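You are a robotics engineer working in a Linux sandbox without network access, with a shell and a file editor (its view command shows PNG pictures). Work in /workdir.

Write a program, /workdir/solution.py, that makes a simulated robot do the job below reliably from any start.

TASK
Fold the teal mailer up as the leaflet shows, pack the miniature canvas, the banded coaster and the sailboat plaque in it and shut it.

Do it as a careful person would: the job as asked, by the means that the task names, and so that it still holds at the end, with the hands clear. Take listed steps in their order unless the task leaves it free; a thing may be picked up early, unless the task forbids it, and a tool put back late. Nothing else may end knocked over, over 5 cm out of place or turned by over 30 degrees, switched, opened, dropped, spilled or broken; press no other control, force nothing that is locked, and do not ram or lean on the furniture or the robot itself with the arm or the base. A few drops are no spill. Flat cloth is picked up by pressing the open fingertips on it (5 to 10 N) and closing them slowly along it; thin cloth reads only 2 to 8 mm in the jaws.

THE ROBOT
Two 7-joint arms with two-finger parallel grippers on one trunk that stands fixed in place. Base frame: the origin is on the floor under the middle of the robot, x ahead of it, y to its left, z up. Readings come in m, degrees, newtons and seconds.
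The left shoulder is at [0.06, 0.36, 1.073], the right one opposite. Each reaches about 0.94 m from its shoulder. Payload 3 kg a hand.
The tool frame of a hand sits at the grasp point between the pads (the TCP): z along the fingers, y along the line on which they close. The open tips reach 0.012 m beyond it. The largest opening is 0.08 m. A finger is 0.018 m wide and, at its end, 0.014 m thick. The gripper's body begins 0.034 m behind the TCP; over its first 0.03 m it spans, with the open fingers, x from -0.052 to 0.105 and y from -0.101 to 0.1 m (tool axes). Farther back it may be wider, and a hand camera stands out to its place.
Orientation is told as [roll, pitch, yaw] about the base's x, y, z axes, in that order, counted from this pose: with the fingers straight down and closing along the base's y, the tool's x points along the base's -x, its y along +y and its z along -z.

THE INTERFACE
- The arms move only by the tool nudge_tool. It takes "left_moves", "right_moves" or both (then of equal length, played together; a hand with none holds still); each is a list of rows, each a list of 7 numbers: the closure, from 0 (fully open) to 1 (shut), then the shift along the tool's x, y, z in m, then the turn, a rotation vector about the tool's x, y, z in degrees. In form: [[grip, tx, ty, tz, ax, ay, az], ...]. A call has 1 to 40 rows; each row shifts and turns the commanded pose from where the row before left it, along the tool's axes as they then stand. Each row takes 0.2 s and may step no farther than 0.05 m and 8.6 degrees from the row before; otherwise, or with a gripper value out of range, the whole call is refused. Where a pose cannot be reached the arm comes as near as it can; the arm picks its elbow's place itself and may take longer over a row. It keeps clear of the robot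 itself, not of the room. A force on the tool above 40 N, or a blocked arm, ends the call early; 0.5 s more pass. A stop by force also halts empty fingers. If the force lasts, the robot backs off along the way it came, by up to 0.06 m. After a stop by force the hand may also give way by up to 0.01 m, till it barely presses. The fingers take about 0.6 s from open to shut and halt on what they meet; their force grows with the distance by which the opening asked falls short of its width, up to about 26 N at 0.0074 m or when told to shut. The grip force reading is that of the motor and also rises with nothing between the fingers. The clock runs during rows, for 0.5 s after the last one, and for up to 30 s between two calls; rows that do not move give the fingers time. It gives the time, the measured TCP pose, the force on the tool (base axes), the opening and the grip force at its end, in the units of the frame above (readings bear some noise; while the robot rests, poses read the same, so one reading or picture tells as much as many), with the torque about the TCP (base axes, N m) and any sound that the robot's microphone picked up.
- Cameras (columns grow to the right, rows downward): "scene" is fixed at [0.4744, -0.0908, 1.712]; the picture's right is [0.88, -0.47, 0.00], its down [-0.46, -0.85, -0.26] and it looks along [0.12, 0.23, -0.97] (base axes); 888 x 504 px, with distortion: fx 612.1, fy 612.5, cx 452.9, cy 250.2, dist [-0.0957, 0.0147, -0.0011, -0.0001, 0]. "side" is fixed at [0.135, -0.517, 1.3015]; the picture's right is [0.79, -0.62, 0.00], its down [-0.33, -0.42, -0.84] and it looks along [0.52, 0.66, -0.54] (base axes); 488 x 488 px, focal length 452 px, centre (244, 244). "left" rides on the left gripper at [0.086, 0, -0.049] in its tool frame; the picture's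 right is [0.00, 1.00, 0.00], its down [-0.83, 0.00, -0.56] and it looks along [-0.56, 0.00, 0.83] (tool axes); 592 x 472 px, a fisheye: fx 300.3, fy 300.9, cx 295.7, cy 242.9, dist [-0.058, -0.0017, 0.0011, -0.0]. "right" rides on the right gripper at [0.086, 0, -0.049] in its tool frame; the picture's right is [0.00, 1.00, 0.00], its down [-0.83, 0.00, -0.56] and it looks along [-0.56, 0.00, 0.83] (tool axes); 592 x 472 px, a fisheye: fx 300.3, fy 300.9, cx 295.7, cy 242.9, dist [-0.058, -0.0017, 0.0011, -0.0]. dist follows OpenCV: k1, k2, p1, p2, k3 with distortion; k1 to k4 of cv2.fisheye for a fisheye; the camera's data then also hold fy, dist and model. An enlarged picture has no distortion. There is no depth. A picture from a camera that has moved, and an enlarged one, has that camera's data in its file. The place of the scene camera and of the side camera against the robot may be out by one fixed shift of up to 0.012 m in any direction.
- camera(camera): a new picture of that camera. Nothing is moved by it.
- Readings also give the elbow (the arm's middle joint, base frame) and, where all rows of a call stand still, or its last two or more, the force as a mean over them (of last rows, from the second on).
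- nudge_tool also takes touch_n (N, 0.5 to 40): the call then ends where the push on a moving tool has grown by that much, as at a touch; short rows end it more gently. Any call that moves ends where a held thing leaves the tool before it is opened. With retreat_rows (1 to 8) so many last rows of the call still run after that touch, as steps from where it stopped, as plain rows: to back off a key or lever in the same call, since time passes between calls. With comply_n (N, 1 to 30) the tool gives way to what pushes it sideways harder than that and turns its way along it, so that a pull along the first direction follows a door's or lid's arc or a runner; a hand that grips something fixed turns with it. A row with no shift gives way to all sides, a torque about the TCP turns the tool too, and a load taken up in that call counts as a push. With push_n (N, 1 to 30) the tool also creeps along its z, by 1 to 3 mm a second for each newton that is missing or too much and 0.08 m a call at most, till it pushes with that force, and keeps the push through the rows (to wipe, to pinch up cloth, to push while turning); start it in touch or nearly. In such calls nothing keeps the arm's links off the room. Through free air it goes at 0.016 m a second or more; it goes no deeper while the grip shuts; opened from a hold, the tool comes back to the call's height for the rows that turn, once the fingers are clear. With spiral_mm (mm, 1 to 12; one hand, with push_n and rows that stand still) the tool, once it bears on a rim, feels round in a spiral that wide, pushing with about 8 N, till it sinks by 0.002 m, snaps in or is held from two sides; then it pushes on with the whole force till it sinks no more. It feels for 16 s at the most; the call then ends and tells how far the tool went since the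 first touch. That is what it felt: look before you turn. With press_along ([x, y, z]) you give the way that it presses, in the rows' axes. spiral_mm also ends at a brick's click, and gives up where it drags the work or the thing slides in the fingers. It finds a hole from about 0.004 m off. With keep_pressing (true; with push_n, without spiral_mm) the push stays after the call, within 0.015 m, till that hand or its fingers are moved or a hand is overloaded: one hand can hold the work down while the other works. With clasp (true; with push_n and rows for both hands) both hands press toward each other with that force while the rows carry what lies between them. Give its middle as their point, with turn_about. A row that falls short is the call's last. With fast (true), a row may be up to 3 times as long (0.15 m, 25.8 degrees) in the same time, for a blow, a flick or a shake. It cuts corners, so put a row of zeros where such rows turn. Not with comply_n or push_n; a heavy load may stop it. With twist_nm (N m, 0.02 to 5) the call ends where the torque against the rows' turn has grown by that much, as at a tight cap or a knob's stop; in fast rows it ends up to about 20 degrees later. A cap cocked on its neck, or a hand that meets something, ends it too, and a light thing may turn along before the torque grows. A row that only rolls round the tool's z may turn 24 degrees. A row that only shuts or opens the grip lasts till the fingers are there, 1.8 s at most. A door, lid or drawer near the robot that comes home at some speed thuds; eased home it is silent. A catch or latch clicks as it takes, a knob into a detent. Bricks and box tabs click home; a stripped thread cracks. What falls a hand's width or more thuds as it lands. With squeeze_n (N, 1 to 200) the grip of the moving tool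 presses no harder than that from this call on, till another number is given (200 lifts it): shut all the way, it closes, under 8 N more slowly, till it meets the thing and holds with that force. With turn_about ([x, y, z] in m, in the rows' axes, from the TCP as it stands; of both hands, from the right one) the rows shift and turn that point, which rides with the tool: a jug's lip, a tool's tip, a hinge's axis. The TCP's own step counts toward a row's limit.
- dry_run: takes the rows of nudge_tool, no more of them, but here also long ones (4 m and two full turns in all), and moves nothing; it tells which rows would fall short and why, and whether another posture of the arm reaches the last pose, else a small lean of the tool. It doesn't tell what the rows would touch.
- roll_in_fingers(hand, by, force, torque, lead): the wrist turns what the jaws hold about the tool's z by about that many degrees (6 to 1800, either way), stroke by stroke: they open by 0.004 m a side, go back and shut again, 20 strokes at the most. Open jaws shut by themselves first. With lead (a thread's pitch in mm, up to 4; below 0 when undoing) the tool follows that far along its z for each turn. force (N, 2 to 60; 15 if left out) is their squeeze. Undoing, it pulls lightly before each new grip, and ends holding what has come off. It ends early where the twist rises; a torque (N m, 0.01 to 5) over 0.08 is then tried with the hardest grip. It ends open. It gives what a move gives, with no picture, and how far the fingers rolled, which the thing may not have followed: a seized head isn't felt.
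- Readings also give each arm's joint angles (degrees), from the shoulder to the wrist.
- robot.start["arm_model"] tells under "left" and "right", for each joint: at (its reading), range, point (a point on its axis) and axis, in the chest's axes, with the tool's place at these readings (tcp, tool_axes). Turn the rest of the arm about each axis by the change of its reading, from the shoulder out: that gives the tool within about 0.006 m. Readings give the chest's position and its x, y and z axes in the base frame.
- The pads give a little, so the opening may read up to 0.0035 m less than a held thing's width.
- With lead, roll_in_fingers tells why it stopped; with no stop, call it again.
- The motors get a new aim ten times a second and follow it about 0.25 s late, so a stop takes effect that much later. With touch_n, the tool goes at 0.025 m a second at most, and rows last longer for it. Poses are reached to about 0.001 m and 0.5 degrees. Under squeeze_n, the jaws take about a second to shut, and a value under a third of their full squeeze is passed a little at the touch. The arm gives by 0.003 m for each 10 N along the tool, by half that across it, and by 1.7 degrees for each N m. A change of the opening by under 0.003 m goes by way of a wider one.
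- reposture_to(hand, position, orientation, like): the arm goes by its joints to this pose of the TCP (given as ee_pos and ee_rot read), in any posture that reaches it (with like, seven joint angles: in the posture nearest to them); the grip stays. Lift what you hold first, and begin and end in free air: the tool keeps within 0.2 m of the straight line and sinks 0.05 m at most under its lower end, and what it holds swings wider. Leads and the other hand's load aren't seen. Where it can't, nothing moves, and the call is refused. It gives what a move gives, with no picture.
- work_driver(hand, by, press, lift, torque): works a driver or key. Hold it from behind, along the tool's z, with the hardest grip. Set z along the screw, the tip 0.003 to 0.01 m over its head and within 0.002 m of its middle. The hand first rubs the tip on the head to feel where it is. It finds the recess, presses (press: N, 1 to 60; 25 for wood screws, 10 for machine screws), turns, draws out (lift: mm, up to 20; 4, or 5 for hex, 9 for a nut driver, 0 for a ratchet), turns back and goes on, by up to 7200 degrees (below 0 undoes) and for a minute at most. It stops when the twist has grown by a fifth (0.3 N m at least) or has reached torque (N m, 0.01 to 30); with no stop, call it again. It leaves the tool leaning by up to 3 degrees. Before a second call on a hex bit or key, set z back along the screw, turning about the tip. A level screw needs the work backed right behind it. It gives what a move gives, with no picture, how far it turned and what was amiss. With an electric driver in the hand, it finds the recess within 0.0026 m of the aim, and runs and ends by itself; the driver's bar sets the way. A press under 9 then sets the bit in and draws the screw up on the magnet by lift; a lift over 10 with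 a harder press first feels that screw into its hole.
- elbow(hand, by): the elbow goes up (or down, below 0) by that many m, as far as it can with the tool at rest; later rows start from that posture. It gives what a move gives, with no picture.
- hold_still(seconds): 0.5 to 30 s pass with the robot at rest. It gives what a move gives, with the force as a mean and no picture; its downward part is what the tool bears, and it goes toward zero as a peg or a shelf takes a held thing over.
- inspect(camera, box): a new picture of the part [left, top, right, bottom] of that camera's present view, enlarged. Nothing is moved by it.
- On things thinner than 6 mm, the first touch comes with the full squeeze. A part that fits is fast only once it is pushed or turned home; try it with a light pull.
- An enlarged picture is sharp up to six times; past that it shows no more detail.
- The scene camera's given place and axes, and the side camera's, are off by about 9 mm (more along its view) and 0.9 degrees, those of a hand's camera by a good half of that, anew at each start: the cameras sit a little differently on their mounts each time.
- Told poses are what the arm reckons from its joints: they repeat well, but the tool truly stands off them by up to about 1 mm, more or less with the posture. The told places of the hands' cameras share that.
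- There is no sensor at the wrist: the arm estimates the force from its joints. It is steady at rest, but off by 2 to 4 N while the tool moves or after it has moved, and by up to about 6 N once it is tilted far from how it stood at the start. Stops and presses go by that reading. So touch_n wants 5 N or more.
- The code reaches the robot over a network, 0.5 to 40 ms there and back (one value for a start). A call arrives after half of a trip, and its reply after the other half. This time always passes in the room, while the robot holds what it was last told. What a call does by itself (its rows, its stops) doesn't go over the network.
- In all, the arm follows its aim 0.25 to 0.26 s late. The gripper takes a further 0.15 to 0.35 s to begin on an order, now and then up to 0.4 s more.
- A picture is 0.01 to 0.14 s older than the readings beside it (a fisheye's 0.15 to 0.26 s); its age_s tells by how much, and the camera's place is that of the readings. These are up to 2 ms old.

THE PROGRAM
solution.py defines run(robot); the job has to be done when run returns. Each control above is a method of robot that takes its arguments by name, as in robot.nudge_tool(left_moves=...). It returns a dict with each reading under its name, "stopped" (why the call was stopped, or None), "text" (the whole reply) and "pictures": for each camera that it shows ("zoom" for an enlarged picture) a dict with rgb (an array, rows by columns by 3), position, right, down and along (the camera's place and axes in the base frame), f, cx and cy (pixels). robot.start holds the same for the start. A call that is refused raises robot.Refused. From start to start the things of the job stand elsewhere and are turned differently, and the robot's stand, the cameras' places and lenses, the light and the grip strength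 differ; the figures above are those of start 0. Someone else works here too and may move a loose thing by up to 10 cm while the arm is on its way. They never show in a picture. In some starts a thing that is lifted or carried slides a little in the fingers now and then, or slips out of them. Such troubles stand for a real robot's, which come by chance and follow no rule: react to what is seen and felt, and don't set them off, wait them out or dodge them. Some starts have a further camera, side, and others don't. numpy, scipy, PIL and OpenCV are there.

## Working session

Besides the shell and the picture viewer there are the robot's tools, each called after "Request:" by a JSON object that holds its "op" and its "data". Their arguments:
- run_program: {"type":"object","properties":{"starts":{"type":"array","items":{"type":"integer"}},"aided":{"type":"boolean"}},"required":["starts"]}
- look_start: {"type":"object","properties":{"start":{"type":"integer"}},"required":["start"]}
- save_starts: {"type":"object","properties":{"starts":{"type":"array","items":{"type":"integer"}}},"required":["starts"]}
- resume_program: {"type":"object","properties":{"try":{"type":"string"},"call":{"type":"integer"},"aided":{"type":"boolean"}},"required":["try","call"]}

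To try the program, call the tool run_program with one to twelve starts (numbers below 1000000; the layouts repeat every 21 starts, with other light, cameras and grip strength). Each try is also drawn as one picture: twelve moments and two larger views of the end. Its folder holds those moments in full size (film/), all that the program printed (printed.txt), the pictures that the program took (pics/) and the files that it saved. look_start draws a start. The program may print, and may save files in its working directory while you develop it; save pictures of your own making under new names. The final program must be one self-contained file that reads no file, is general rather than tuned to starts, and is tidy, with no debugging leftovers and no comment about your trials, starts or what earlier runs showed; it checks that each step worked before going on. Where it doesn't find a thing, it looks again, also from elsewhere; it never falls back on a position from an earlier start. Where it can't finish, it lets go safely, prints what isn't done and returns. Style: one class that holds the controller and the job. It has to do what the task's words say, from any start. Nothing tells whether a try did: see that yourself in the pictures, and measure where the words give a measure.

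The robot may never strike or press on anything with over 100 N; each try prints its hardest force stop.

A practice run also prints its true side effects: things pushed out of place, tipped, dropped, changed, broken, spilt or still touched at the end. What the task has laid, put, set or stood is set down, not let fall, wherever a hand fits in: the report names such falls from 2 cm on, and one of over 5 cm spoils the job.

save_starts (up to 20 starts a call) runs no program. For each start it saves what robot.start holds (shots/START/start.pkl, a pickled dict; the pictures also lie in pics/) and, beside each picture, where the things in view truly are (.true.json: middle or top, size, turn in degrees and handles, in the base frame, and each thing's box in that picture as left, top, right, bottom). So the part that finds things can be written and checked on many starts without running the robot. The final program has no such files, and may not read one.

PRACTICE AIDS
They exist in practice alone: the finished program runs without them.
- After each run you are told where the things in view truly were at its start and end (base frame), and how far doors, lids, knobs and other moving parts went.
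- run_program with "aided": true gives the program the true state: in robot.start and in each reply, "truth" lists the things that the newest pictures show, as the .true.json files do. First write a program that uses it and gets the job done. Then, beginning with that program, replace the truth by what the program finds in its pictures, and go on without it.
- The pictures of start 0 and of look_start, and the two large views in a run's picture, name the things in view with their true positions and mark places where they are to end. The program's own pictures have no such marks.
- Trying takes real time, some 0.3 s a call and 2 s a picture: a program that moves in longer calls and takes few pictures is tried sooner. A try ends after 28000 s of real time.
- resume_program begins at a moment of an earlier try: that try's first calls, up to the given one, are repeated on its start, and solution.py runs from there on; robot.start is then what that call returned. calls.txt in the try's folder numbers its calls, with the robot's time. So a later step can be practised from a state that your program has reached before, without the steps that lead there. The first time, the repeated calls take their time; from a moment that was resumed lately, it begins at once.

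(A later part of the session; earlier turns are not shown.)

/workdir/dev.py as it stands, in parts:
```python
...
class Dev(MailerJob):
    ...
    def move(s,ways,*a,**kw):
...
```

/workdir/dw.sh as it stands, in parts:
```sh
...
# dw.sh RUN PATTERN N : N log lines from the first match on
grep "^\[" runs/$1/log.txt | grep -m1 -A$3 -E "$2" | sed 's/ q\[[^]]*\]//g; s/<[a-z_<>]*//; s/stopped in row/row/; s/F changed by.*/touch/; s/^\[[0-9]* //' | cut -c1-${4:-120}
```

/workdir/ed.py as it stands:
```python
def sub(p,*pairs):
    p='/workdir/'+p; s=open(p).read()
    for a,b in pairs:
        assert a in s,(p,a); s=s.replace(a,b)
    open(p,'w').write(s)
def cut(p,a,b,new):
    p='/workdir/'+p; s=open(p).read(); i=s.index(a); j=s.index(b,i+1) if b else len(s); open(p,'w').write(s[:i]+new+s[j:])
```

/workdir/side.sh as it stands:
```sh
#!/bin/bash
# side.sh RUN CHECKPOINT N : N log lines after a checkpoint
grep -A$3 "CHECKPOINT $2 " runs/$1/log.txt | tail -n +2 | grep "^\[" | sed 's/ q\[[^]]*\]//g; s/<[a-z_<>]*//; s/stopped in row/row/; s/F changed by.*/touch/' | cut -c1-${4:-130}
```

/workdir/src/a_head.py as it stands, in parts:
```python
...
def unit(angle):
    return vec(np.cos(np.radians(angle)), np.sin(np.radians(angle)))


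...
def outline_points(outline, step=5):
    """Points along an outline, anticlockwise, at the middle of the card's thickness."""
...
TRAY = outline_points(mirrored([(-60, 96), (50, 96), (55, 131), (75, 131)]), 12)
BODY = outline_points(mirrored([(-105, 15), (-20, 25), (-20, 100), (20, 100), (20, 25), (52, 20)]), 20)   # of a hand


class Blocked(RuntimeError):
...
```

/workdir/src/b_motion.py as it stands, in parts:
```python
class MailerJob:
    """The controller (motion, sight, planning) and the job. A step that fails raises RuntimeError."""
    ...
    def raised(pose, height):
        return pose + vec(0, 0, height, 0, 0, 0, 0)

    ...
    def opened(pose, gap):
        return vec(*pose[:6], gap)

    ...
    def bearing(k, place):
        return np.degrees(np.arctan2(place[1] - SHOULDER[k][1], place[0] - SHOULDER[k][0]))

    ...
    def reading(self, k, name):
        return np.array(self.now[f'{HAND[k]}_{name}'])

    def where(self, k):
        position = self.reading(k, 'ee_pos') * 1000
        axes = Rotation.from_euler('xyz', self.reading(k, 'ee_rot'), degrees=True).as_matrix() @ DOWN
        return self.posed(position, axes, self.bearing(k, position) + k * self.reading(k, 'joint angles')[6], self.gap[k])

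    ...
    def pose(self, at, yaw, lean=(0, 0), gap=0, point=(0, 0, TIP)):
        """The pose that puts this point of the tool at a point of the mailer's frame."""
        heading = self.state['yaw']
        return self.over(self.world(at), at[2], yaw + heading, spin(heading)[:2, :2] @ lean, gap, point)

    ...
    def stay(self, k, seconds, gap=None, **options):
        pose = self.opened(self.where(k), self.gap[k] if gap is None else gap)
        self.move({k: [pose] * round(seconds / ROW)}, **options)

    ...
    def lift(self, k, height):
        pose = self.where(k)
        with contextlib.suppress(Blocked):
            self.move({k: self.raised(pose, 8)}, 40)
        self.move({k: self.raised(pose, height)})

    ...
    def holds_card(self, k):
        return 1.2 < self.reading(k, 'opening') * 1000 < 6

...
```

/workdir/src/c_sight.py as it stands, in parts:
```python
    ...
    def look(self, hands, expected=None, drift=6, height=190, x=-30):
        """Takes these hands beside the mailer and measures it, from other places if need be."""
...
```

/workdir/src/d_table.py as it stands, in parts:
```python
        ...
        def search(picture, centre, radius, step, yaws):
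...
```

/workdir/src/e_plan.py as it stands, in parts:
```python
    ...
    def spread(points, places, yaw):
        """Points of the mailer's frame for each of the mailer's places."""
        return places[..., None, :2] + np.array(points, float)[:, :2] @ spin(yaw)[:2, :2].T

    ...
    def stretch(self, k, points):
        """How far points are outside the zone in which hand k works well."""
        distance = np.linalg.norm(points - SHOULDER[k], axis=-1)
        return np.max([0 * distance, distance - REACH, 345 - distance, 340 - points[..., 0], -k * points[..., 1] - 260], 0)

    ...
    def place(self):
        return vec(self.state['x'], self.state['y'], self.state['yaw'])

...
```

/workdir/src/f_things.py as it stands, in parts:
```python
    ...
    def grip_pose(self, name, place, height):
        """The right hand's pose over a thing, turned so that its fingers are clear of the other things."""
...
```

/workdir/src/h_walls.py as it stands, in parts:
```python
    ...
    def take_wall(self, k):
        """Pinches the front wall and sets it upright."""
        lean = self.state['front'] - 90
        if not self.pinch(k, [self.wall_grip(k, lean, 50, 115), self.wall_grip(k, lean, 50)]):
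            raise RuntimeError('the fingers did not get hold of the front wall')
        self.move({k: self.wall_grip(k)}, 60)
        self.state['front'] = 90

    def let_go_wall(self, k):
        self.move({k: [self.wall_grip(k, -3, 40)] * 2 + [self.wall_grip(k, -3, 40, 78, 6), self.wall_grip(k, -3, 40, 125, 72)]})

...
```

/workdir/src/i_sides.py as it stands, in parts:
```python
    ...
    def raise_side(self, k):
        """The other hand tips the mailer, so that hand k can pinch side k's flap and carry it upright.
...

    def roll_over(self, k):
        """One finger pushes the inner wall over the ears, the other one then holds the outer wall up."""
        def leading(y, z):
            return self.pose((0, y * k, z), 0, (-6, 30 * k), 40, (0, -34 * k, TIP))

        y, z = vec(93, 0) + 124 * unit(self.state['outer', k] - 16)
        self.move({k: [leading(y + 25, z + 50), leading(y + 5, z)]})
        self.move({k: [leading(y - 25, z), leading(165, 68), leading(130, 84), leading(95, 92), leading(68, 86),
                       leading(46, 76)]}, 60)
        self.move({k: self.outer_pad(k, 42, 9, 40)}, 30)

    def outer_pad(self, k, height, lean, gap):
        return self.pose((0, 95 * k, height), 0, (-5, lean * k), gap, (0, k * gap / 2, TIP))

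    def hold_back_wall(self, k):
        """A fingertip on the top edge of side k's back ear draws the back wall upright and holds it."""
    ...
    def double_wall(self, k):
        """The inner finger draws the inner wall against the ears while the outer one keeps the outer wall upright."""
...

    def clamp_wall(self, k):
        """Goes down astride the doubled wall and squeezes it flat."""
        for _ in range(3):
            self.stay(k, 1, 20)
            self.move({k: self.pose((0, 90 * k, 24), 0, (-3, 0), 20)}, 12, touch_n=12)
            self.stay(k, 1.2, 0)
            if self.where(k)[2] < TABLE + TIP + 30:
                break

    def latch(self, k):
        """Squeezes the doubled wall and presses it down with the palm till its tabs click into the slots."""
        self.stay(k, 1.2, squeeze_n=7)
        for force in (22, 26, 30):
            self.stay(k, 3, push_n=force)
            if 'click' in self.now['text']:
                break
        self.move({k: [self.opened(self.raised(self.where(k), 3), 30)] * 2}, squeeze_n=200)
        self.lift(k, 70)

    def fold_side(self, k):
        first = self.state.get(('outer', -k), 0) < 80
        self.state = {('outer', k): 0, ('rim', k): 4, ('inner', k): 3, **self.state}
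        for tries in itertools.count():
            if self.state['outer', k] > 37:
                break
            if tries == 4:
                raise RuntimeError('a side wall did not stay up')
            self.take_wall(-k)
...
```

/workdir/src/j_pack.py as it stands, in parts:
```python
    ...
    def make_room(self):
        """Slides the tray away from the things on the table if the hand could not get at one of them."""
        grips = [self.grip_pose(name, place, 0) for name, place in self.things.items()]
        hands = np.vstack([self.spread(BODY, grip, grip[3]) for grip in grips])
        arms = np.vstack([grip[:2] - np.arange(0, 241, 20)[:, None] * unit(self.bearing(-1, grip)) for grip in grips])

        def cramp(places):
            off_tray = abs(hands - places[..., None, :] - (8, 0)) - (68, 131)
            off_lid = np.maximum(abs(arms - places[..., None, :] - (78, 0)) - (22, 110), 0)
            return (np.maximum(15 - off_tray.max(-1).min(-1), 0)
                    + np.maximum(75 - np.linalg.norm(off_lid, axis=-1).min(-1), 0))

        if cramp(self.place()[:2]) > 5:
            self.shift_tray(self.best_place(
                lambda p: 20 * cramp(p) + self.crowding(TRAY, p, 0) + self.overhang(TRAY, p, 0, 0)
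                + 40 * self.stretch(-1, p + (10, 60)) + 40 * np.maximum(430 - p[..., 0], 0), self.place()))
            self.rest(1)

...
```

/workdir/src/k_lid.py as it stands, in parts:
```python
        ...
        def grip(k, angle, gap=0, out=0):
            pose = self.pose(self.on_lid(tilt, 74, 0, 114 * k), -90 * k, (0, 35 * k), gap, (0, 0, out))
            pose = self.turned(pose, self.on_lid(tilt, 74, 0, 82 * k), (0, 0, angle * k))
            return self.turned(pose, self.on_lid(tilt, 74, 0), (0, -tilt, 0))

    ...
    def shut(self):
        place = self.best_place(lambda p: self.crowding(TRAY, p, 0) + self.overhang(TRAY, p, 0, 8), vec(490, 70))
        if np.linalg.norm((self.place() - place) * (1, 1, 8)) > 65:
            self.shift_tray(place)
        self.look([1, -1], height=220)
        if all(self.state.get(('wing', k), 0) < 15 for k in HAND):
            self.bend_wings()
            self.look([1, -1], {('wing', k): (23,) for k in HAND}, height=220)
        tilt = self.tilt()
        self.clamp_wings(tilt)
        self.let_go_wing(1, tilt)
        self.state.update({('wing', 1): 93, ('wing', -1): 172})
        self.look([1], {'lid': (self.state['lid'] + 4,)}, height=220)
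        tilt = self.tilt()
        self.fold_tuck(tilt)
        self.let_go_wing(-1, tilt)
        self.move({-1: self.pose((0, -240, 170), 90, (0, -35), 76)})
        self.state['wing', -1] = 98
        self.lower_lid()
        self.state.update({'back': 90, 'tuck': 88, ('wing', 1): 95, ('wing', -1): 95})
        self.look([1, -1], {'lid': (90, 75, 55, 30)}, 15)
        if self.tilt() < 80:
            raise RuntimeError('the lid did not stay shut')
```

```bash
cd /workdir; grep -h -B1 "click" runs/11[1-7]*/log.txt | grep click | sed 's/ q\[[^]]*\]//g' | awk '{print $3}' | sort | uniq -c; python3 - <<'E'
from ed import sub,cut
cut('src/i_sides.py','    def clamp_wall','    def fold_side','''    def clamp_wall(self, k):
        """Goes down astride the doubled wall and squeezes it flat."""
        for _ in range(4):
            with contextlib.suppress(Blocked):
                self.stay(k, 1, 20)
                self.move({k: self.pose((0, 90 * k, 24), 0, (-3, 0), 20)}, 12, touch_n=12)
                self.stay(k, 1.2, 0)
                if self.where(k)[2] < TABLE + TIP + 30 and self.reading(k, 'opening') < 0.012:
                    return

    def latch(self, k):
        """Presses the doubled wall down with the palm. Returns whether its tabs clicked into the slots."""
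        self.stay(k, 1.2, squeeze_n=7)
        for force in (22, 26, 30):
            self.stay(k, 3, push_n=force)
            if clicked := 'click' in self.now['text']:
                break
        self.move({k: [self.opened(self.raised(self.where(k), 3), 24)] * 2}, squeeze_n=200)
        self.lift(k, 70 if clicked else 24)
        return clicked

''')
cut('src/i_sides.py','    def fold_side',None,'''    def stand_side(self, k):
        for _ in range(4):
            if self.state['outer', k] > 37 or self.rolled_over(k):
                return
            self.take_wall(-k)
            held = self.raise_side(k)
            self.look([k], {('outer', k): (50, 25, 5), ('rim', k): (10, 45)}, 4)
            if not held or self.state['outer', k] <= 37:
                self.let_go_wall(-k)
                self.look([1, -1], {('outer', k): (self.state['outer', k],), 'front': (85,)})
        raise RuntimeError('a side wall did not stay up')

    def fold_side(self, k):
        first = self.state.get(('outer', -k), 0) < 80
        self.state = {('outer', k): 0, ('rim', k): 4, ('inner', k): 3, **self.state}
        self.stand_side(k)
        if not self.holds_card(-k):
            self.take_wall(-k)
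        self.roll_over(k)
        self.state.update({('outer', k): 88, ('rim', k): 45, ('inner', k): 75, ('front ear', k): 90, ('back ear', k): 90})
        if first:
            self.let_go_wall(-k)
            self.look([-k], {'back': (self.state['back'], 80), ('rim', k): (45, 70), ('inner', k): (75,)}, 4)
            self.hold_back_wall(-k)
        self.double_wall(k)
        for tries in itertools.count():
            self.clamp_wall(k)
            if self.holds_card(-k):
                self.let_go_wall(-k)
            else:
                self.lift(-k, 60)
            if self.latch(k):
                break
            if tries == 2:
                raise RuntimeError('a side wall did not latch')
            self.look([-k], {'front': (85,)})
            self.take_wall(-k)
        self.state.update({'front': 87, 'back': 83, ('outer', k): 90, ('rim', k): 83, ('inner', k): 97})
        self.look([1, -1], {('outer', k): (90, 60), ('rim', k): (83, 55), ('inner', k): (97, 60)})
        if self.state['outer', k] < 80:
            raise RuntimeError('a side wall did not stay latched')
''')
cut('src/i_sides.py','    def roll_over','    def outer_pad','''    def rolled_over(self, k):
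        return self.state['rim', k] + self.state['inner', k] > 70

    def roll_over(self, k):
        """One finger pushes the inner wall over the ears, the other one then holds the outer wall up."""
        def leading(y, z):
            return self.pose((0, y * k, z), 0, (-6, 30 * k), 40, (0, -34 * k, TIP))

        def trailing(y, z, lean=42, gap=50):
            return self.pose((0, y * k, z), 0, (-6, lean * k), gap, (0, k * gap / 2, TIP))

        if self.rolled_over(k):
            self.move({k: [trailing(170, 90), trailing(170, 31)]})
            self.move({k: [trailing(130, 31), trailing(112, 44), trailing(95, 49, 30, 40)]}, 50)
        else:
            y, z = vec(93, 0) + 124 * unit(self.state['outer', k] - 16)
            self.move({k: [leading(y + 25, z + 50), leading(y + 5, z)]})
            self.move({k: [leading(y - 25, z), leading(165, 68), leading(130, 84), leading(95, 92), leading(68, 86),
                           leading(46, 76)]}, 60)
        self.move({k: self.outer_pad(k, 42, 9, 40)}, 30)

''')
sub('src/k_lid.py',("""        self.state['wing', -1] = 98
""","""        self.state.update({('wing', -1): 98, 'tuck': 106})
"""))
E
./side.sh 117_start67 pack_all 120 200 | cut -c1-150 | head -64
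```

```text
      1 double_wall<fold_side
     34 stay<latch
[540 #359]   rest |R [ 167 -637 280] F[-1 1 2] op80.0
[546 #361]   travel |L [-57 55 104] F[-1 1 0] op49.8
[547 #362]   pinch |L [-58 54 36] F[-3 0 0] op49.8
[549 #363]   pinch |L [-57 54 36] F[-2 0 0] op0.0
[549 #363] EXC Traceback (most recent call last):
[550 #364]   stay |L [-57 54 36] F[-2 0 0] op20.0
[551 #365]   lift |L [-57 55 43] F[-1 0 0] op20.0
[552 #366]   lift |L [-58 55 169] F[-2 1 1] op20.0
[554 #367]   stay |R [ 167 -637 280] F[0 0 1] op80.0
[555 #368]   lift |R [ 168 -637 288] F[1 0 3] op80.0
[555 #369]   lift |R [ 167 -636 290] F[0 2 2] op80.0
[558 #370]   rest |L [186 283 279] F[-3 -1 1] op80.0
[562 #371]   look |L [ 18 180 220] F[-2 -1 1] op80.0 |R [ -28 -180 222] F[-1 -1 0] op80.0
[563 #375] FIT attempt True Ri=97(+5) x=486 y=146 yaw=-2 lid=19 tuck=1 wL=-0 wR=-1
[570 #376]   rest |R [ 138 -601 279] F[-1 0 0] op80.0
[572 #377]   travel |L [-56 54 105] F[-3 0 1] op50.0
[573 #378]   pinch |L [-56 56 63] F[-2 -1 4] op49.9 row 3 (left hand): F passed its limit at 40 N (th
[573 #378] EXC Traceback (most recent call last):
[575 #379]   stay |L [-57 56 63] F[-3 -1 3] op69.8
[576 #380]   lift |L [-56 56 70] F[-2 0 0] op70.0
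[577 #381]   lift |L [-57 56 169] F[-2 -1 -1] op70.0
[579 #382]   stay |R [ 138 -601 278] F[0 1 2] op80.0
[580 #383]   lift |R [ 138 -601 286] F[0 2 0] op80.0
[581 #384]   lift |R [ 138 -601 288] F[0 1 0] op80.0
[584 #385]   rest |L [115 318 280] F[-2 -1 1] op80.0
[587 #386]   look |L [-31 180 219] F[-1 0 2] op80.0 |R [ -32 -180 219] F[-1 0 2] op80.0
[588 #390] FIT attempt True Ri=96(+5) x=506 y=116 yaw=-5 lid=21 eRF=87(-3) tuck=1 wL=-1 wR=-1
[592 #391]   look |L [-30 180 220] F[-3 1 2] op80.0 |R [ -29 -180 220] F[-2 3 2] op80.0
[593 #395] FIT shut True Li=97(+8) Ri=96(+5) x=506 y=116 yaw=-5 eRF=87(-3)
[595 #396]   both |L [ 44 106 122] F[-2 -2 0] op50.0 |R [ 44 -107 120] F[0 0 4] op50.0
[597 #397]   both |L [ 45 108 120] F[-1 -1 1] op2.7 |R [ 45 -107 121] F[0 0 4] op2.7
[599 #398]   both |L [ 26 98 116] F[-1 1 0] op2.7 |R [ 26 -97 116] F[ 2 -1 5] op2.7
[601 #399]   both |L [ 35 105 117] F[-2 2 0] op2.7 |R [ 34 -105 118] F[-4 0 6] op2.7
[603 #400]   both |L [ 14 128 150] F[-1 -1 0] op29.7 |R [ 15 -128 149] F[-1 2 2] op29.7
[604 #401]   look |L [-29 180 221] F[-1 -1 1] op80.0 |R [ -30 -180 220] F[0 0 1] op79.8
[609 #403]   rest |R [ 149 -565 280] F[0 1 2] op79.8
[617 #405]   travel |R [ -29 -179 222] F[0 2 2] op79.8
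[618 #409] FIT shut True Li=98(+9) Ri=96(+5) x=506 y=115 yaw=-4 eRF=87(-3) wL=20(-3) wR=22
[620 #410]   both |L [ 63 151 132] F[-2 -1 0] op58.0 |R [ 63 -150 132] F[-1 1 5] op57.8
[621 #411]   both |L [ 62 130 132] F[-1 -2 0] op58.0 |R [ 60 -130 132] F[-1 1 5] op57.8
[622 #412]   both |L [ 47 118 128] F[-2 1 1] op58.1 |R [ 48 -120 129] F[0 0 2] op57.8
[623 #413]   both |L [ 38 101 126] F[-1 1 0] op58.0 |R [ 38 -102 126] F[-3 -1 3] op57.8
[624 #414]   both |L [ 36 87 126] F[-2 0 0] op58.0 |R [ 35 -85 125] F[0 1 3] op57.8
[625 #415]   both |L [ 37 71 125] F[-3 -1 1] op58.1 |R [ 39 -71 125] F[-2 -1 4] op57.8
[626 #416]   both |L [ 36 70 125] F[-3 -1 1] op38.5 |R [ 35 -70 125] F[-1 1 6] op38.1
[628 #417]   both |L [ 33 60 124] F[-3 -1 2] op30.8 |R [ 32 -59 124] F[-1 0 3] op28.9
[629 #418]   both |L [ 31 50 124] F[-1 0 1] op30.7 |R [ 32 -50 124] F[-2 -1 3] op30.6
[631 #419]   both |L [ 42 50 127] F[-3 0 1] op6.0 |R [ 42 -50 126] F[0 2 1] op7.9
[634 #420]   stay |L [ 42 50 127] F[-2 1 1] op76.1
[636 #421]   let_go_wing |L [ 20 130 121] F[-2 -2 1] op76.0
[638 #422]   look |L [-29 180 219] F[-1 -1 0] op80.0
[639 #425] FIT shut True Lo=86 Ro=87(-3) Ri=96(+5) x=491 y=112(-3) yaw=-8 lid=7(-2)
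[643 #426]   fold_tuck |L [105 -1 202] F[-2 -1 1] op40.0
[645 #427]   fold_tuck |L [ 46 1 160] F[ 3 -1 8] op39.8
[646 #428]   fold_tuck |L [ 45 0 152] F[-2 1 7] op40.1
[649 #429]   stay |R [ 59 -43 126] F[-2 2 4] op75.8
[652 #430]   let_go_wing |R [ 38 -130 130] F[-2 1 2] op75.7
[653 #431]   shut |R [ 1 -240 170] F[-2 -1 3] op75.7
[654 #434] FIT lower_lid True Ro=86(-3) Ri=96(+4) x=500 y=111 yaw=-6 F=93(+3) B=79(-6) lid=20(-3) tuck=98(+3) wR=98(-6)
[657 #435]   lower_lid |L [-12 0 116] F[-2 0 4] op40.5
[658 #438] FIT lower_lid True Li=98(+9) Ri=96(+4) x=511(-3) y=111 yaw=-6 F=92(+3) B=84(-2) lid=55 tuck=76 wR=98(-5)
[659 #439]   lower_lid |L [-20 0 103] F[-3 0 3] op40.3
[660 #442] FIT lower_lid True Ri=96(+4) x=527 y=110(-2) yaw=-5 F=93(+4) lid=61 eRF=87(-3) tuck=72 wR=98(-5)
[662 #443]   lower_lid |L [-28 0 77] F[-1 -1 3] op40.1
```

```bash
cd /workdir; ./side.sh 117_start67 fold_side1 120 200 | grep -E "FIT|THING|travel|shift|rest|slide" | cut -c1-130 | head -50; ls runs/117_start67/pics | tail -24 | grep png | tr '\n' ' '
```

```text
[426 #270]   rest |L [ 65 377 280] F[-2 0 1] op79.9
[428 #271]   rest |R [ 118 -541 280] F[-1 2 2] op79.8
[430 #273] THING coaster [695. -66.   0.] [  1.  -1. 171.]
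[430 #273] THING plaque [ 432.9321 -157.1569  130.    ] [-0.0679 -1.1569  0.    ]
[430 #273] THING canvas None 
[433 #274]   travel |L [-55 55 104] F[-3 -2 0] op49.9
[439 #278]   slide_by_wall |L [-57 55 36] F[ 0 -3 3] op2.7
[443 #283] FIT shift_tray True Li=97(+5) Ro=90 x=430 y=171 yaw=1 F=89
[445 #284]   rest |L [184 287 280] F[-2 0 2] op79.8
[448 #285]   travel |R [ 261 -239 109] F[0 2 2] op71.8
[449 #287] THING coaster [694.5 -64.5   0. ] [  0.5   0.5 171. ]
[452 #290] THING coaster [695.5 -64.    0. ] [  1.5   1.  171. ]
[472 #304] THING coaster [437.8082 134.6044   0.    ] [ -0.1918  -0.3956 170.    ]
[478 #310] FIT pack_all True Rt=89(+10) Ri=97(-3) x=430 y=172 yaw=1
[482 #311]   travel |R [ 0 -330 111] F[1 2 1] op80.0
[482 #313] THING plaque [ 432.7272 -155.3706  129.    ] [-0.2728  0.6294 -1.    ]
[485 #316] THING plaque [ 433.5426 -154.0223  129.    ] [ 0.5426  1.9777 -1.    ]
[494 #323] THING plaque [414.2001 -16.0087  91.    ] [3.2001 1.9913 0.    ]
[505 #332] THING plaque [406.6277 144.2131  91.    ] [-0.3723  1.2131 -1.    ]
[506 #335] FIT pack_all True Li=97(+5) Rt=89(+10) Ri=97(-3) x=430 y=173 yaw=1
[510 #336]   travel |R [ 198 -147 111] F[0 2 2] op70.0
[511 #338] THING canvas [628.4666  31.1045  77.    ] [ 0.4666  0.1045 -1.    ]
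[514 #341] THING canvas [628.2044  32.1913  77.    ] [ 0.2044  1.1913 -1.    ]
[534 #355] THING canvas [435.2469 222.9561 351.    ] [ 0.2469 -0.0439  0.    ]
[535 #358] FIT pack_all False Ri=97(+5) x=430(-13) y=173(-25) yaw=1 lid=6(-10)
[540 #359]   rest |R [ 167 -637 280] F[-1 1 2] op80.0
[546 #361]   travel |L [-57 55 104] F[-1 1 0] op49.8
[558 #370]   rest |L [186 283 279] F[-3 -1 1] op80.0
[563 #375] FIT attempt True Ri=97(+5) x=486 y=146 yaw=-2 lid=19 tuck=1 wL=-0 wR=-1
[570 #376]   rest |R [ 138 -601 279] F[-1 0 0] op80.0
[572 #377]   travel |L [-56 54 105] F[-3 0 1] op50.0
[584 #385]   rest |L [115 318 280] F[-2 -1 1] op80.0
442_scene.png 457_left.png 458_scene.png 466_right.png 467_scene.png 470_right.png 471_scene.png 474_right.png 475_scene.png 484_left.png 485_right.png 486_scene.png 
```

```bash
cd /workdir; grep -A19 "#336\]" runs/117_start67/log.txt | sed 's/<[a-z_<>]*//' | cut -c1-150 | head -24; ls runs/117_start67/pics | grep png | tr '\n' ' ' | cut -c 600-1200
```

```text
[510 #336]   travel |R [ 198 -147 111] F[0 2 2] op70.0 q[ 43 40 -10 93 9 48 -48]
[511 #338] THING canvas [628.4666  31.1045  77.    ] [ 0.4666  0.1045 -1.    ]
[513 #339]   approach |R [ 196 -146 34] F[-1 2 1] op70.0 q[ 43 48 -10 92 11 42 -49]
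[514 #341] THING canvas [628.2044  32.1913  77.    ] [ 0.2044  1.1913 -1.    ]
[515 #342]   pick |R [ 195 -144 27] F[1 0 1] op70.0 q[ 43 48 -10 91 11 41 -49]
[517 #343]   pick |R [ 196 -145 4] F[1 0 2] op70.0 q[ 42 51 -9 90 11 39 -49] the right forearm leant on something, up to 19 N
[519 #344]   pick |R [ 196 -145 3] F[0 1 0] op51.5 q[ 43 51 -9 90 11 39 -49]
[520 #345]   carry |R [ 196 -145 29] F[-1 2 1] op51.5 q[ 42 48 -9 91 11 42 -49]
[524 #346]   carry |R [ -21 -190 28] F[1 2 0] op51.5 q[ 72 27 -23 136 29 21 22]
[526 #347]   carry |R [ 0 37 72] F[0 2 0] op51.5 q[ 77 44 -23 95 23 46 43]
[527 #348]   carry |R [ 4 34 34] F[-1 2 4] op51.5 q[ 71 44 -15 102 35 29 30]
[528 #349]   carry |R [ 6 34 31] F[-3 -6 20] op51.5 q[ 72 45 -17 101 33 30 32]
[530 #350]   carry |R [ 6 35 30] F[-1 1 3] op51.5 q[ 72 46 -17 100 33 32 33] stopped in row 5 (right hand): F changed by as much as was a
[531 #351]   stay |R [ 6 35 30] F[0 1 3] op60.5 q[ 72 46 -17 100 33 31 33]
[532 #352]   stow |R [ 5 30 78] F[1 0 0] op60.5 q[ 75 41 -21 101 27 38 37]
[533 #353]   in_tray |R [ -5 0 125] F[ 2 0 -1] op80.0 q[ 86 33 -30 109 15 38 47]
[534 #355] THING canvas [435.2469 222.9561 351.    ] [ 0.2469 -0.0439  0.    ]
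[535 #358] FIT pack_all False Ri=97(+5) x=430(-13) y=173(-25) yaw=1 lid=6(-10)
[535 #358] CHECKPOINT pack_all 358 {'x': 443, 'y': 198, 'yaw': 1, 'F': 89, 'B': 85, 'Lt': 88, 'Ro': 90, 'Rt': 88, 'Ri': 91, 'eRF': 90, 'eRB': 89, 'lid
[540 #359]   rest |R [ 167 -637 280] F[-1 1 2] op80.0 q[ 95 -20 -103 117 -11 60 -49]
png 194_scene.png 200_left.png 201_right.png 202_scene.png 219_right.png 220_scene.png 227_left.png 228_scene.png 254_left.png 255_right.png 256_scene.png 272_left.png 273_scene.png 297_left.png 298_right.png 299_scene.png 303_scene.png 312_left.png 313_scene.png 317_right.png 320_right.png 335_right.png 340_right.png 341_scene.png 344_right.png 347_right.png 354_right.png 364_right.png 366_right.png 367_scene.png 370_right.png 373_right.png 388_right.png 390_right.png 391_scene.png 406_left.png 407_right.png 408_scene.png 421_left.png 422_right.png 423_scene.png 426_left.png 427_right.png 428_
```

```bash
cd /workdir; grep -h "leant" runs/11[1-7]*/log.txt | sed 's/ q\[[^]]*\]//g' | cut -c1-150; sed -n '/def best_place/,/def plan_places/p' src/e_plan.py; sed -n '/def stretch/,/def best_place/p' src/e_plan.py | head -30
```

```text
[497 #313]   approach<pick |R [200 -50 49] F[ 0 -1 1] op70.0 the right forearm leant on something, up to 16 N stopped in row 3 (right hand): the arm w
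[517 #343]   pick<pack |R [ 196 -145 4] F[1 0 2] op70.0 the right forearm leant on something, up to 19 N
    def best_place(self, cost, ideal, yaw=0):
        places = self.grid()
        x, y = places.reshape(-1, 2)[np.argmin(cost(places) + np.linalg.norm(places - ideal[:2], axis=-1))]
        return vec(x, y, yaw)

    def plan_places(self):
    def stretch(self, k, points):
        """How far points are outside the zone in which hand k works well."""
        distance = np.linalg.norm(points - SHOULDER[k], axis=-1)
        return np.max([0 * distance, distance - REACH, 345 - distance, 340 - points[..., 0], -k * points[..., 1] - 260], 0)

    def best_place(self, cost, ideal, yaw=0):
```

```bash
cd /workdir; python3 - <<'E'
from ed import sub
sub('src/j_pack.py',("""        arms = np.vstack([grip[:2] - np.arange(0, 241, 20)[:, None] * unit(self.bearing(-1, grip)) for grip in grips])
""","""        arms = np.vstack([self.spread(FOREARM, grip, self.bearing(-1, grip)) for grip in grips])
"""))
sub('src/a_head.py',("""   # of a hand
""","""   # of a hand
FOREARM = outline_points([(0, 0), (-240, 0), (-180, 65), (-70, 65)], 20)   # the right one, from the hand
"""))
E
sed -n '/def spread/,/^$/p' src/e_plan.py; cat > /tmp/m.py <<'E'
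import sys,glob,pickle,re; sys.path.insert(0,'/workdir')
import dev,numpy as np
from dev import *
seen=set()
for f in sorted(glob.glob('/workdir/runs/11[1-7]*/ck_lay_out.pkl'))[::-1]:
    n=int(re.search(r'start(\d+)',f)[1])%21
    if n in seen: continue
    seen.add(n); s=MailerJob.__new__(MailerJob); s.__dict__.update(pickle.load(open(f,'rb')))
    s.state.update(x=s.bench[0],y=s.bench[1],yaw=0); out=[]
    s.shift_tray=lambda p:(s.state.update(x=p[0],y=p[1]),out.append(p[:2].round())); s.rest=lambda k:0
    s.make_room(); 
    arms=np.vstack([s.spread(FOREARM,g,s.bearing(-1,g)) for g in [s.grip_pose(a,b,0) for a,b in s.things.items()]])
    d=np.linalg.norm(np.maximum(abs(arms-s.place()[:2]-(78,0))-(22,110),0),axis=-1).min()
    print(n,s.bench[:2],out,round(d),[v[:2].round().astype(int).tolist() for v in s.things.values()],s.stretch(-1,s.place()[:2]+(10,60)).round())
E
python3 /tmp/m.py
```

```text
    def spread(points, places, yaw):
        """Points of the mailer's frame for each of the mailer's places."""
        return places[..., None, :2] + np.array(points, float)[:, :2] @ spin(yaw)[:2, :2].T

11 [540.  80.] [array([540., 160.])] 79 [[642, -42], [440, -170], [670, -126]] 0.0
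9 [540. 150.] [] 160 [[570, -120], [490, -119], [360, -135]] 0.0
8 [560. 110.] [array([560., 130.])] 78 [[515, -158], [437, -144], [715, -91]] 0.0
7 [550. 120.] [] 151 [[600, -150], [365, -127], [494, -162]] 0.0
6 [560.  90.] [] 112 [[440, -199], [555, -176], [711, -176]] 0.0
5 [680.  20.] [] 191 [[580, -223], [435, -96], [690, -295]] 8.0
4 [520.  90.] [array([440., 200.])] 47 [[695, -66], [431, -155], [630, 29]] 0.0
3 [560. 130.] [array([540., 160.])] 84 [[620, -130], [511, -136], [703, -64]] 0.0
18 [660.  70.] [] 164 [[554, -211], [390, -10], [650, -190]] 22.0
14 [550.  80.] [array([540., 160.])] 75 [[661, -44], [357, -171], [720, -147]] 0.0
12 [560. 150.] [] 108 [[410, -90], [700, -102], [619, -120]] 5.0
```

```bash
cd /workdir; sed -n '/def lay_out/,$p' src/g_blank.py; sed -n '/def plan_places/,$p' src/e_plan.py; sed -n '/def grid/,/def stretch/p' src/e_plan.py
```

```text
    def lay_out(self):
        self.survey()
        self.clear_way()
        self.slide_to_brink()
    def plan_places(self):
        """Where the mailer is to lie: over the edge for the front wall, then for the back wall, then for the rest."""
        holds = mirrored([(-60, 95), (-55, 190), (55, 190)])
        hands = mirrored([(-30, 250), (30, 250), (110, 200), (180, 140), (180, 50)])
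        self.bench = self.best_place(
            lambda p: self.crowding(WALLED, p, 0) + self.overhang(holds, p, 0, 12) + 2 * np.maximum(530 - p[..., 0], 0)
            + 40 * np.maximum(10 - self.room_at(self.spread(hands, p, 0)).min(-1), 0),
            vec(560, 80))
        options = []
        for normal, offset in self.edges:
            yaw = np.degrees(np.arctan2(normal[1], normal[0]))
            if abs(yaw) < 60:
                lead = 1 if yaw < -20 else -1
                places = normal * (offset + 114.5 - OVERHANG) + np.arange(-900, 900, 10)[:, None] * unit(yaw + 90)
                cost = (self.crowding(FLAT, places, yaw) + self.overhang(mirrored([(0, 100), (140, 100)]), places, yaw, 12)
                        + 40 * self.stretch(-lead, self.spread([(94, -140 * lead)], places, yaw)[:, 0])
                        + 0.5 * np.linalg.norm(places - self.bench[:2], axis=1)
                        + np.linalg.norm(places - self.place()[:2], axis=1) + 2 * abs(wrap(yaw - self.state['yaw'])))
                options.append((cost.min(), lead, *places[cost.argmin()], yaw))
        if not options:
            raise RuntimeError('no table edge faces the robot')
        _, self.lead, *brink = min(options)
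        self.brink, yaw = vec(*brink), brink[2]

        def pinning(places):
            pin, swing = np.moveaxis(self.spread([(215, -130 * self.lead), (160, 100 * self.lead)], places, yaw), -2, 0)
            return (self.crowding(FLAT, places, yaw) + self.overhang(mirrored([(-20, 50), (196, 110)]), places, yaw, 12)
                    + 40 * (self.stretch(-self.lead, pin) + self.stretch(self.lead, swing))
                    + 20 * np.maximum(5 - self.hand_room(pin, yaw + 180), 0))

        self.pinned = self.best_place(pinning, self.brink, yaw)

    def place(self):
        return vec(self.state['x'], self.state['y'], self.state['yaw'])

    def slide_path(self, goal):
        """The cheapest way for the flat blank from where it lies to goal, as places at most 5 degrees apart."""
        start, places, options = self.place(), self.grid(), []
        short = wrap(goal[2] - start[2])
        steps = np.linalg.norm(np.mgrid[-2:3, -2:3], axis=0) * 10
        for turning in [short] + [short - 360 * np.sign(short)] * int(abs(short) > 100):
            yaws = start[2] + np.r_[np.zeros(3), np.linspace(0, turning, int(abs(turning) / 5) + 2), np.full(3, turning)]
            totals = [5 * np.linalg.norm(places - start[:2], axis=-1)]
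            for yaw in yaws:
                cost = 0.25 * self.crowding(FLAT[::2], places, yaw) + self.overhang([(0, 0), (60, 0)], places, yaw, 60) / 10
                totals.append(ndimage.grey_erosion(totals[-1], structure=-steps**2 / 15, mode='nearest') + cost + 10)
            final = totals[-1] + 5 * np.linalg.norm(places - goal[:2], axis=-1)
            path = [places.reshape(-1, 2)[final.argmin()]]
            for total in totals[-2:0:-1]:
                apart = places - path[-1]
                cost = total + (apart**2).sum(-1) / 15 + 1e9 * (abs(apart).max(-1) > 21)
                path.append(places.reshape(-1, 2)[cost.argmin()])
            path = np.vstack([start[:2], path[::-1], goal[:2]])
            path[1:-1] = ndimage.uniform_filter1d(path, 3, axis=0)[1:-1]
            options.append((final.min(), np.c_[path, np.r_[yaws[0], yaws, yaws[-1]]]))
        return min(options, key=lambda option: option[0])[1]

    def swept(self, legs):
        """Map of the distance to the ground that the mailer covers on legs, given as (outline, places)."""
        mask = np.zeros(MAP_CELLS[::-1], np.uint8)
        for outline, places in legs:
            for a, b in zip(places, places[1:]):
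                for place in np.linspace(a, b, int(np.linalg.norm((b - a) * (1, 1, 4)) / 10) + 2):
                    cv2.fillPoly(mask, [np.round(self.cells(self.spread(outline, place, place[2]))).astype(np.int32)], 1)
        return ndimage.distance_transform_edt(1 - mask) * CELL

    def hand_room(self, places, yaw):
        """The room round the body of a hand that points down."""
        return self.room_at(self.spread(BODY, places, yaw)).min(-1)

    def parking(self, name, apart):
        """A free place for a thing off the mailer's way; apart is the map from swept()."""
        places, options = self.grid(), []
        for yaw in range(-90, 90, 15):
            length, width, _ = THINGS[name]
            outline = outline_points(mirrored([(-length / 2, width / 2), (length / 2, width / 2)]), 12)
            points = self.spread(outline, places, yaw)
            gap = ndimage.map_coordinates(apart, np.moveaxis(self.cells(points), -1, 0)[::-1], order=0, mode='nearest')
            cost = (30 * np.maximum(20 - gap.min(-1), 0) + self.overhang(outline, places, yaw, 12)
                    + 40 * self.stretch(-1, places) + 2 * np.maximum(270 - np.linalg.norm(places - self.bench[:2], axis=-1), 0)
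                    + 20 * np.maximum(20 - self.hand_room(places, yaw + GRIP_TURN[name]), 0) + 20 * np.maximum(70 - self.room_at(places), 0)
                    + 0.3 * np.linalg.norm(places - self.things[name][:2], axis=-1) + 0.3 * abs(wrap(yaw + GRIP_TURN[name], 180)))
            for other, place in self.things.items():
                if other != name:
                    cost += 60 * np.maximum(30 - self.thing_distance(other, place, points).min(-1), 0)
                    cost += 1e4 * (np.linalg.norm(places - place[:2], axis=-1) < 50)
            options.append((cost.min(), *places.reshape(-1, 2)[cost.argmin()], yaw))
        return vec(*min(options)[1:])

    def in_the_way(self):
        """The things that the mailer would meet on its way to the bench, and the map of that way."""
        apart = self.swept([(FLAT, self.slide_path(self.brink)), (FLAT, [self.brink, self.pinned]),
                            (WALLED, [self.pinned, self.bench])])
        covered = np.argwhere(apart == 0)[:, ::-1] * CELL + MAP_CORNER
        return [name for name, place in self.things.items() if self.thing_distance(name, place, covered).min() < 5], apart

    def plan_stroke(self, path):
        """Hand and poses that slide the blank as far along path as one stroke can; a side wall gives the best hold."""
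        options = []
        for k, (x, y), heading in itertools.product(HAND, mirrored([(0, 122), (150, 45)]), range(-450, 451, 180)):
            poses, length = [], 0
            for place in path:
                yaw = place[2] + heading
                spot, *fingers = self.spread([(x, y), (x + 55, y), (x - 55, y)], place, place[2])
                if (self.stretch(k, spot) > 0 or self.support(np.array(fingers)).min() < 12 or length > STROKE
                        or not -190 < k * (yaw - self.bearing(k, spot)) < 80 or self.hand_room(spot, yaw) < 5):
                    break
                pose = self.over(spot, CARD, yaw, 16 * unit(yaw), 80, (-9, 0, TIP))
                length += np.linalg.norm((pose - poses[-1])[:4]) if poses else 0
                poses.append(pose)
            if len(poses) > 1:
                middle = np.mean(poses, 0)
                comfort = k * (middle[1] - 100) / 300 - abs(k * middle[3] + 50) / 200
                options.append((len(poses) / (1 + x / 50) + comfort, k, poses))
        if not options:
            raise RuntimeError('the blank lies out of reach')
        return max(options, key=lambda option: option[0])[1:]

    def grid():
        return np.stack(np.meshgrid(np.arange(300, 801, 10.0), np.arange(-350, 351, 10.0)), -1)

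    @staticmethod
    def spread(points, places, yaw):
        """Points of the mailer's frame for each of the mailer's places."""
        return places[..., None, :2] + np.array(points, float)[:, :2] @ spin(yaw)[:2, :2].T

    def room_at(self, points):
        return ndimage.map_coordinates(self.room, np.moveaxis(self.cells(points), -1, 0)[::-1], order=0, mode='nearest')

    def crowding(self, outline, places, yaw, margin=20):
        """Cost of the mailer's places: high where its outline nears a fixture, lower where it nears a thing."""
        points = self.spread(np.vstack([outline, outline[::3] * 0.7, outline[::6] * 0.4]), places, yaw)
        cost = 40 * np.maximum(margin - self.room_at(points).min(-1), 0) + 20 * (self.room_at(points) == 0).sum(-1)
        for name, place in self.things.items():
            cost += 7 * np.maximum(16 - self.thing_distance(name, place, points).min(-1), 0)
        return cost

    def overhang(self, points, places, yaw, margin):
        return 40 * np.maximum(margin - self.support(self.spread(points, places, yaw)).min(-1), 0)

    def stretch(self, k, points):
```

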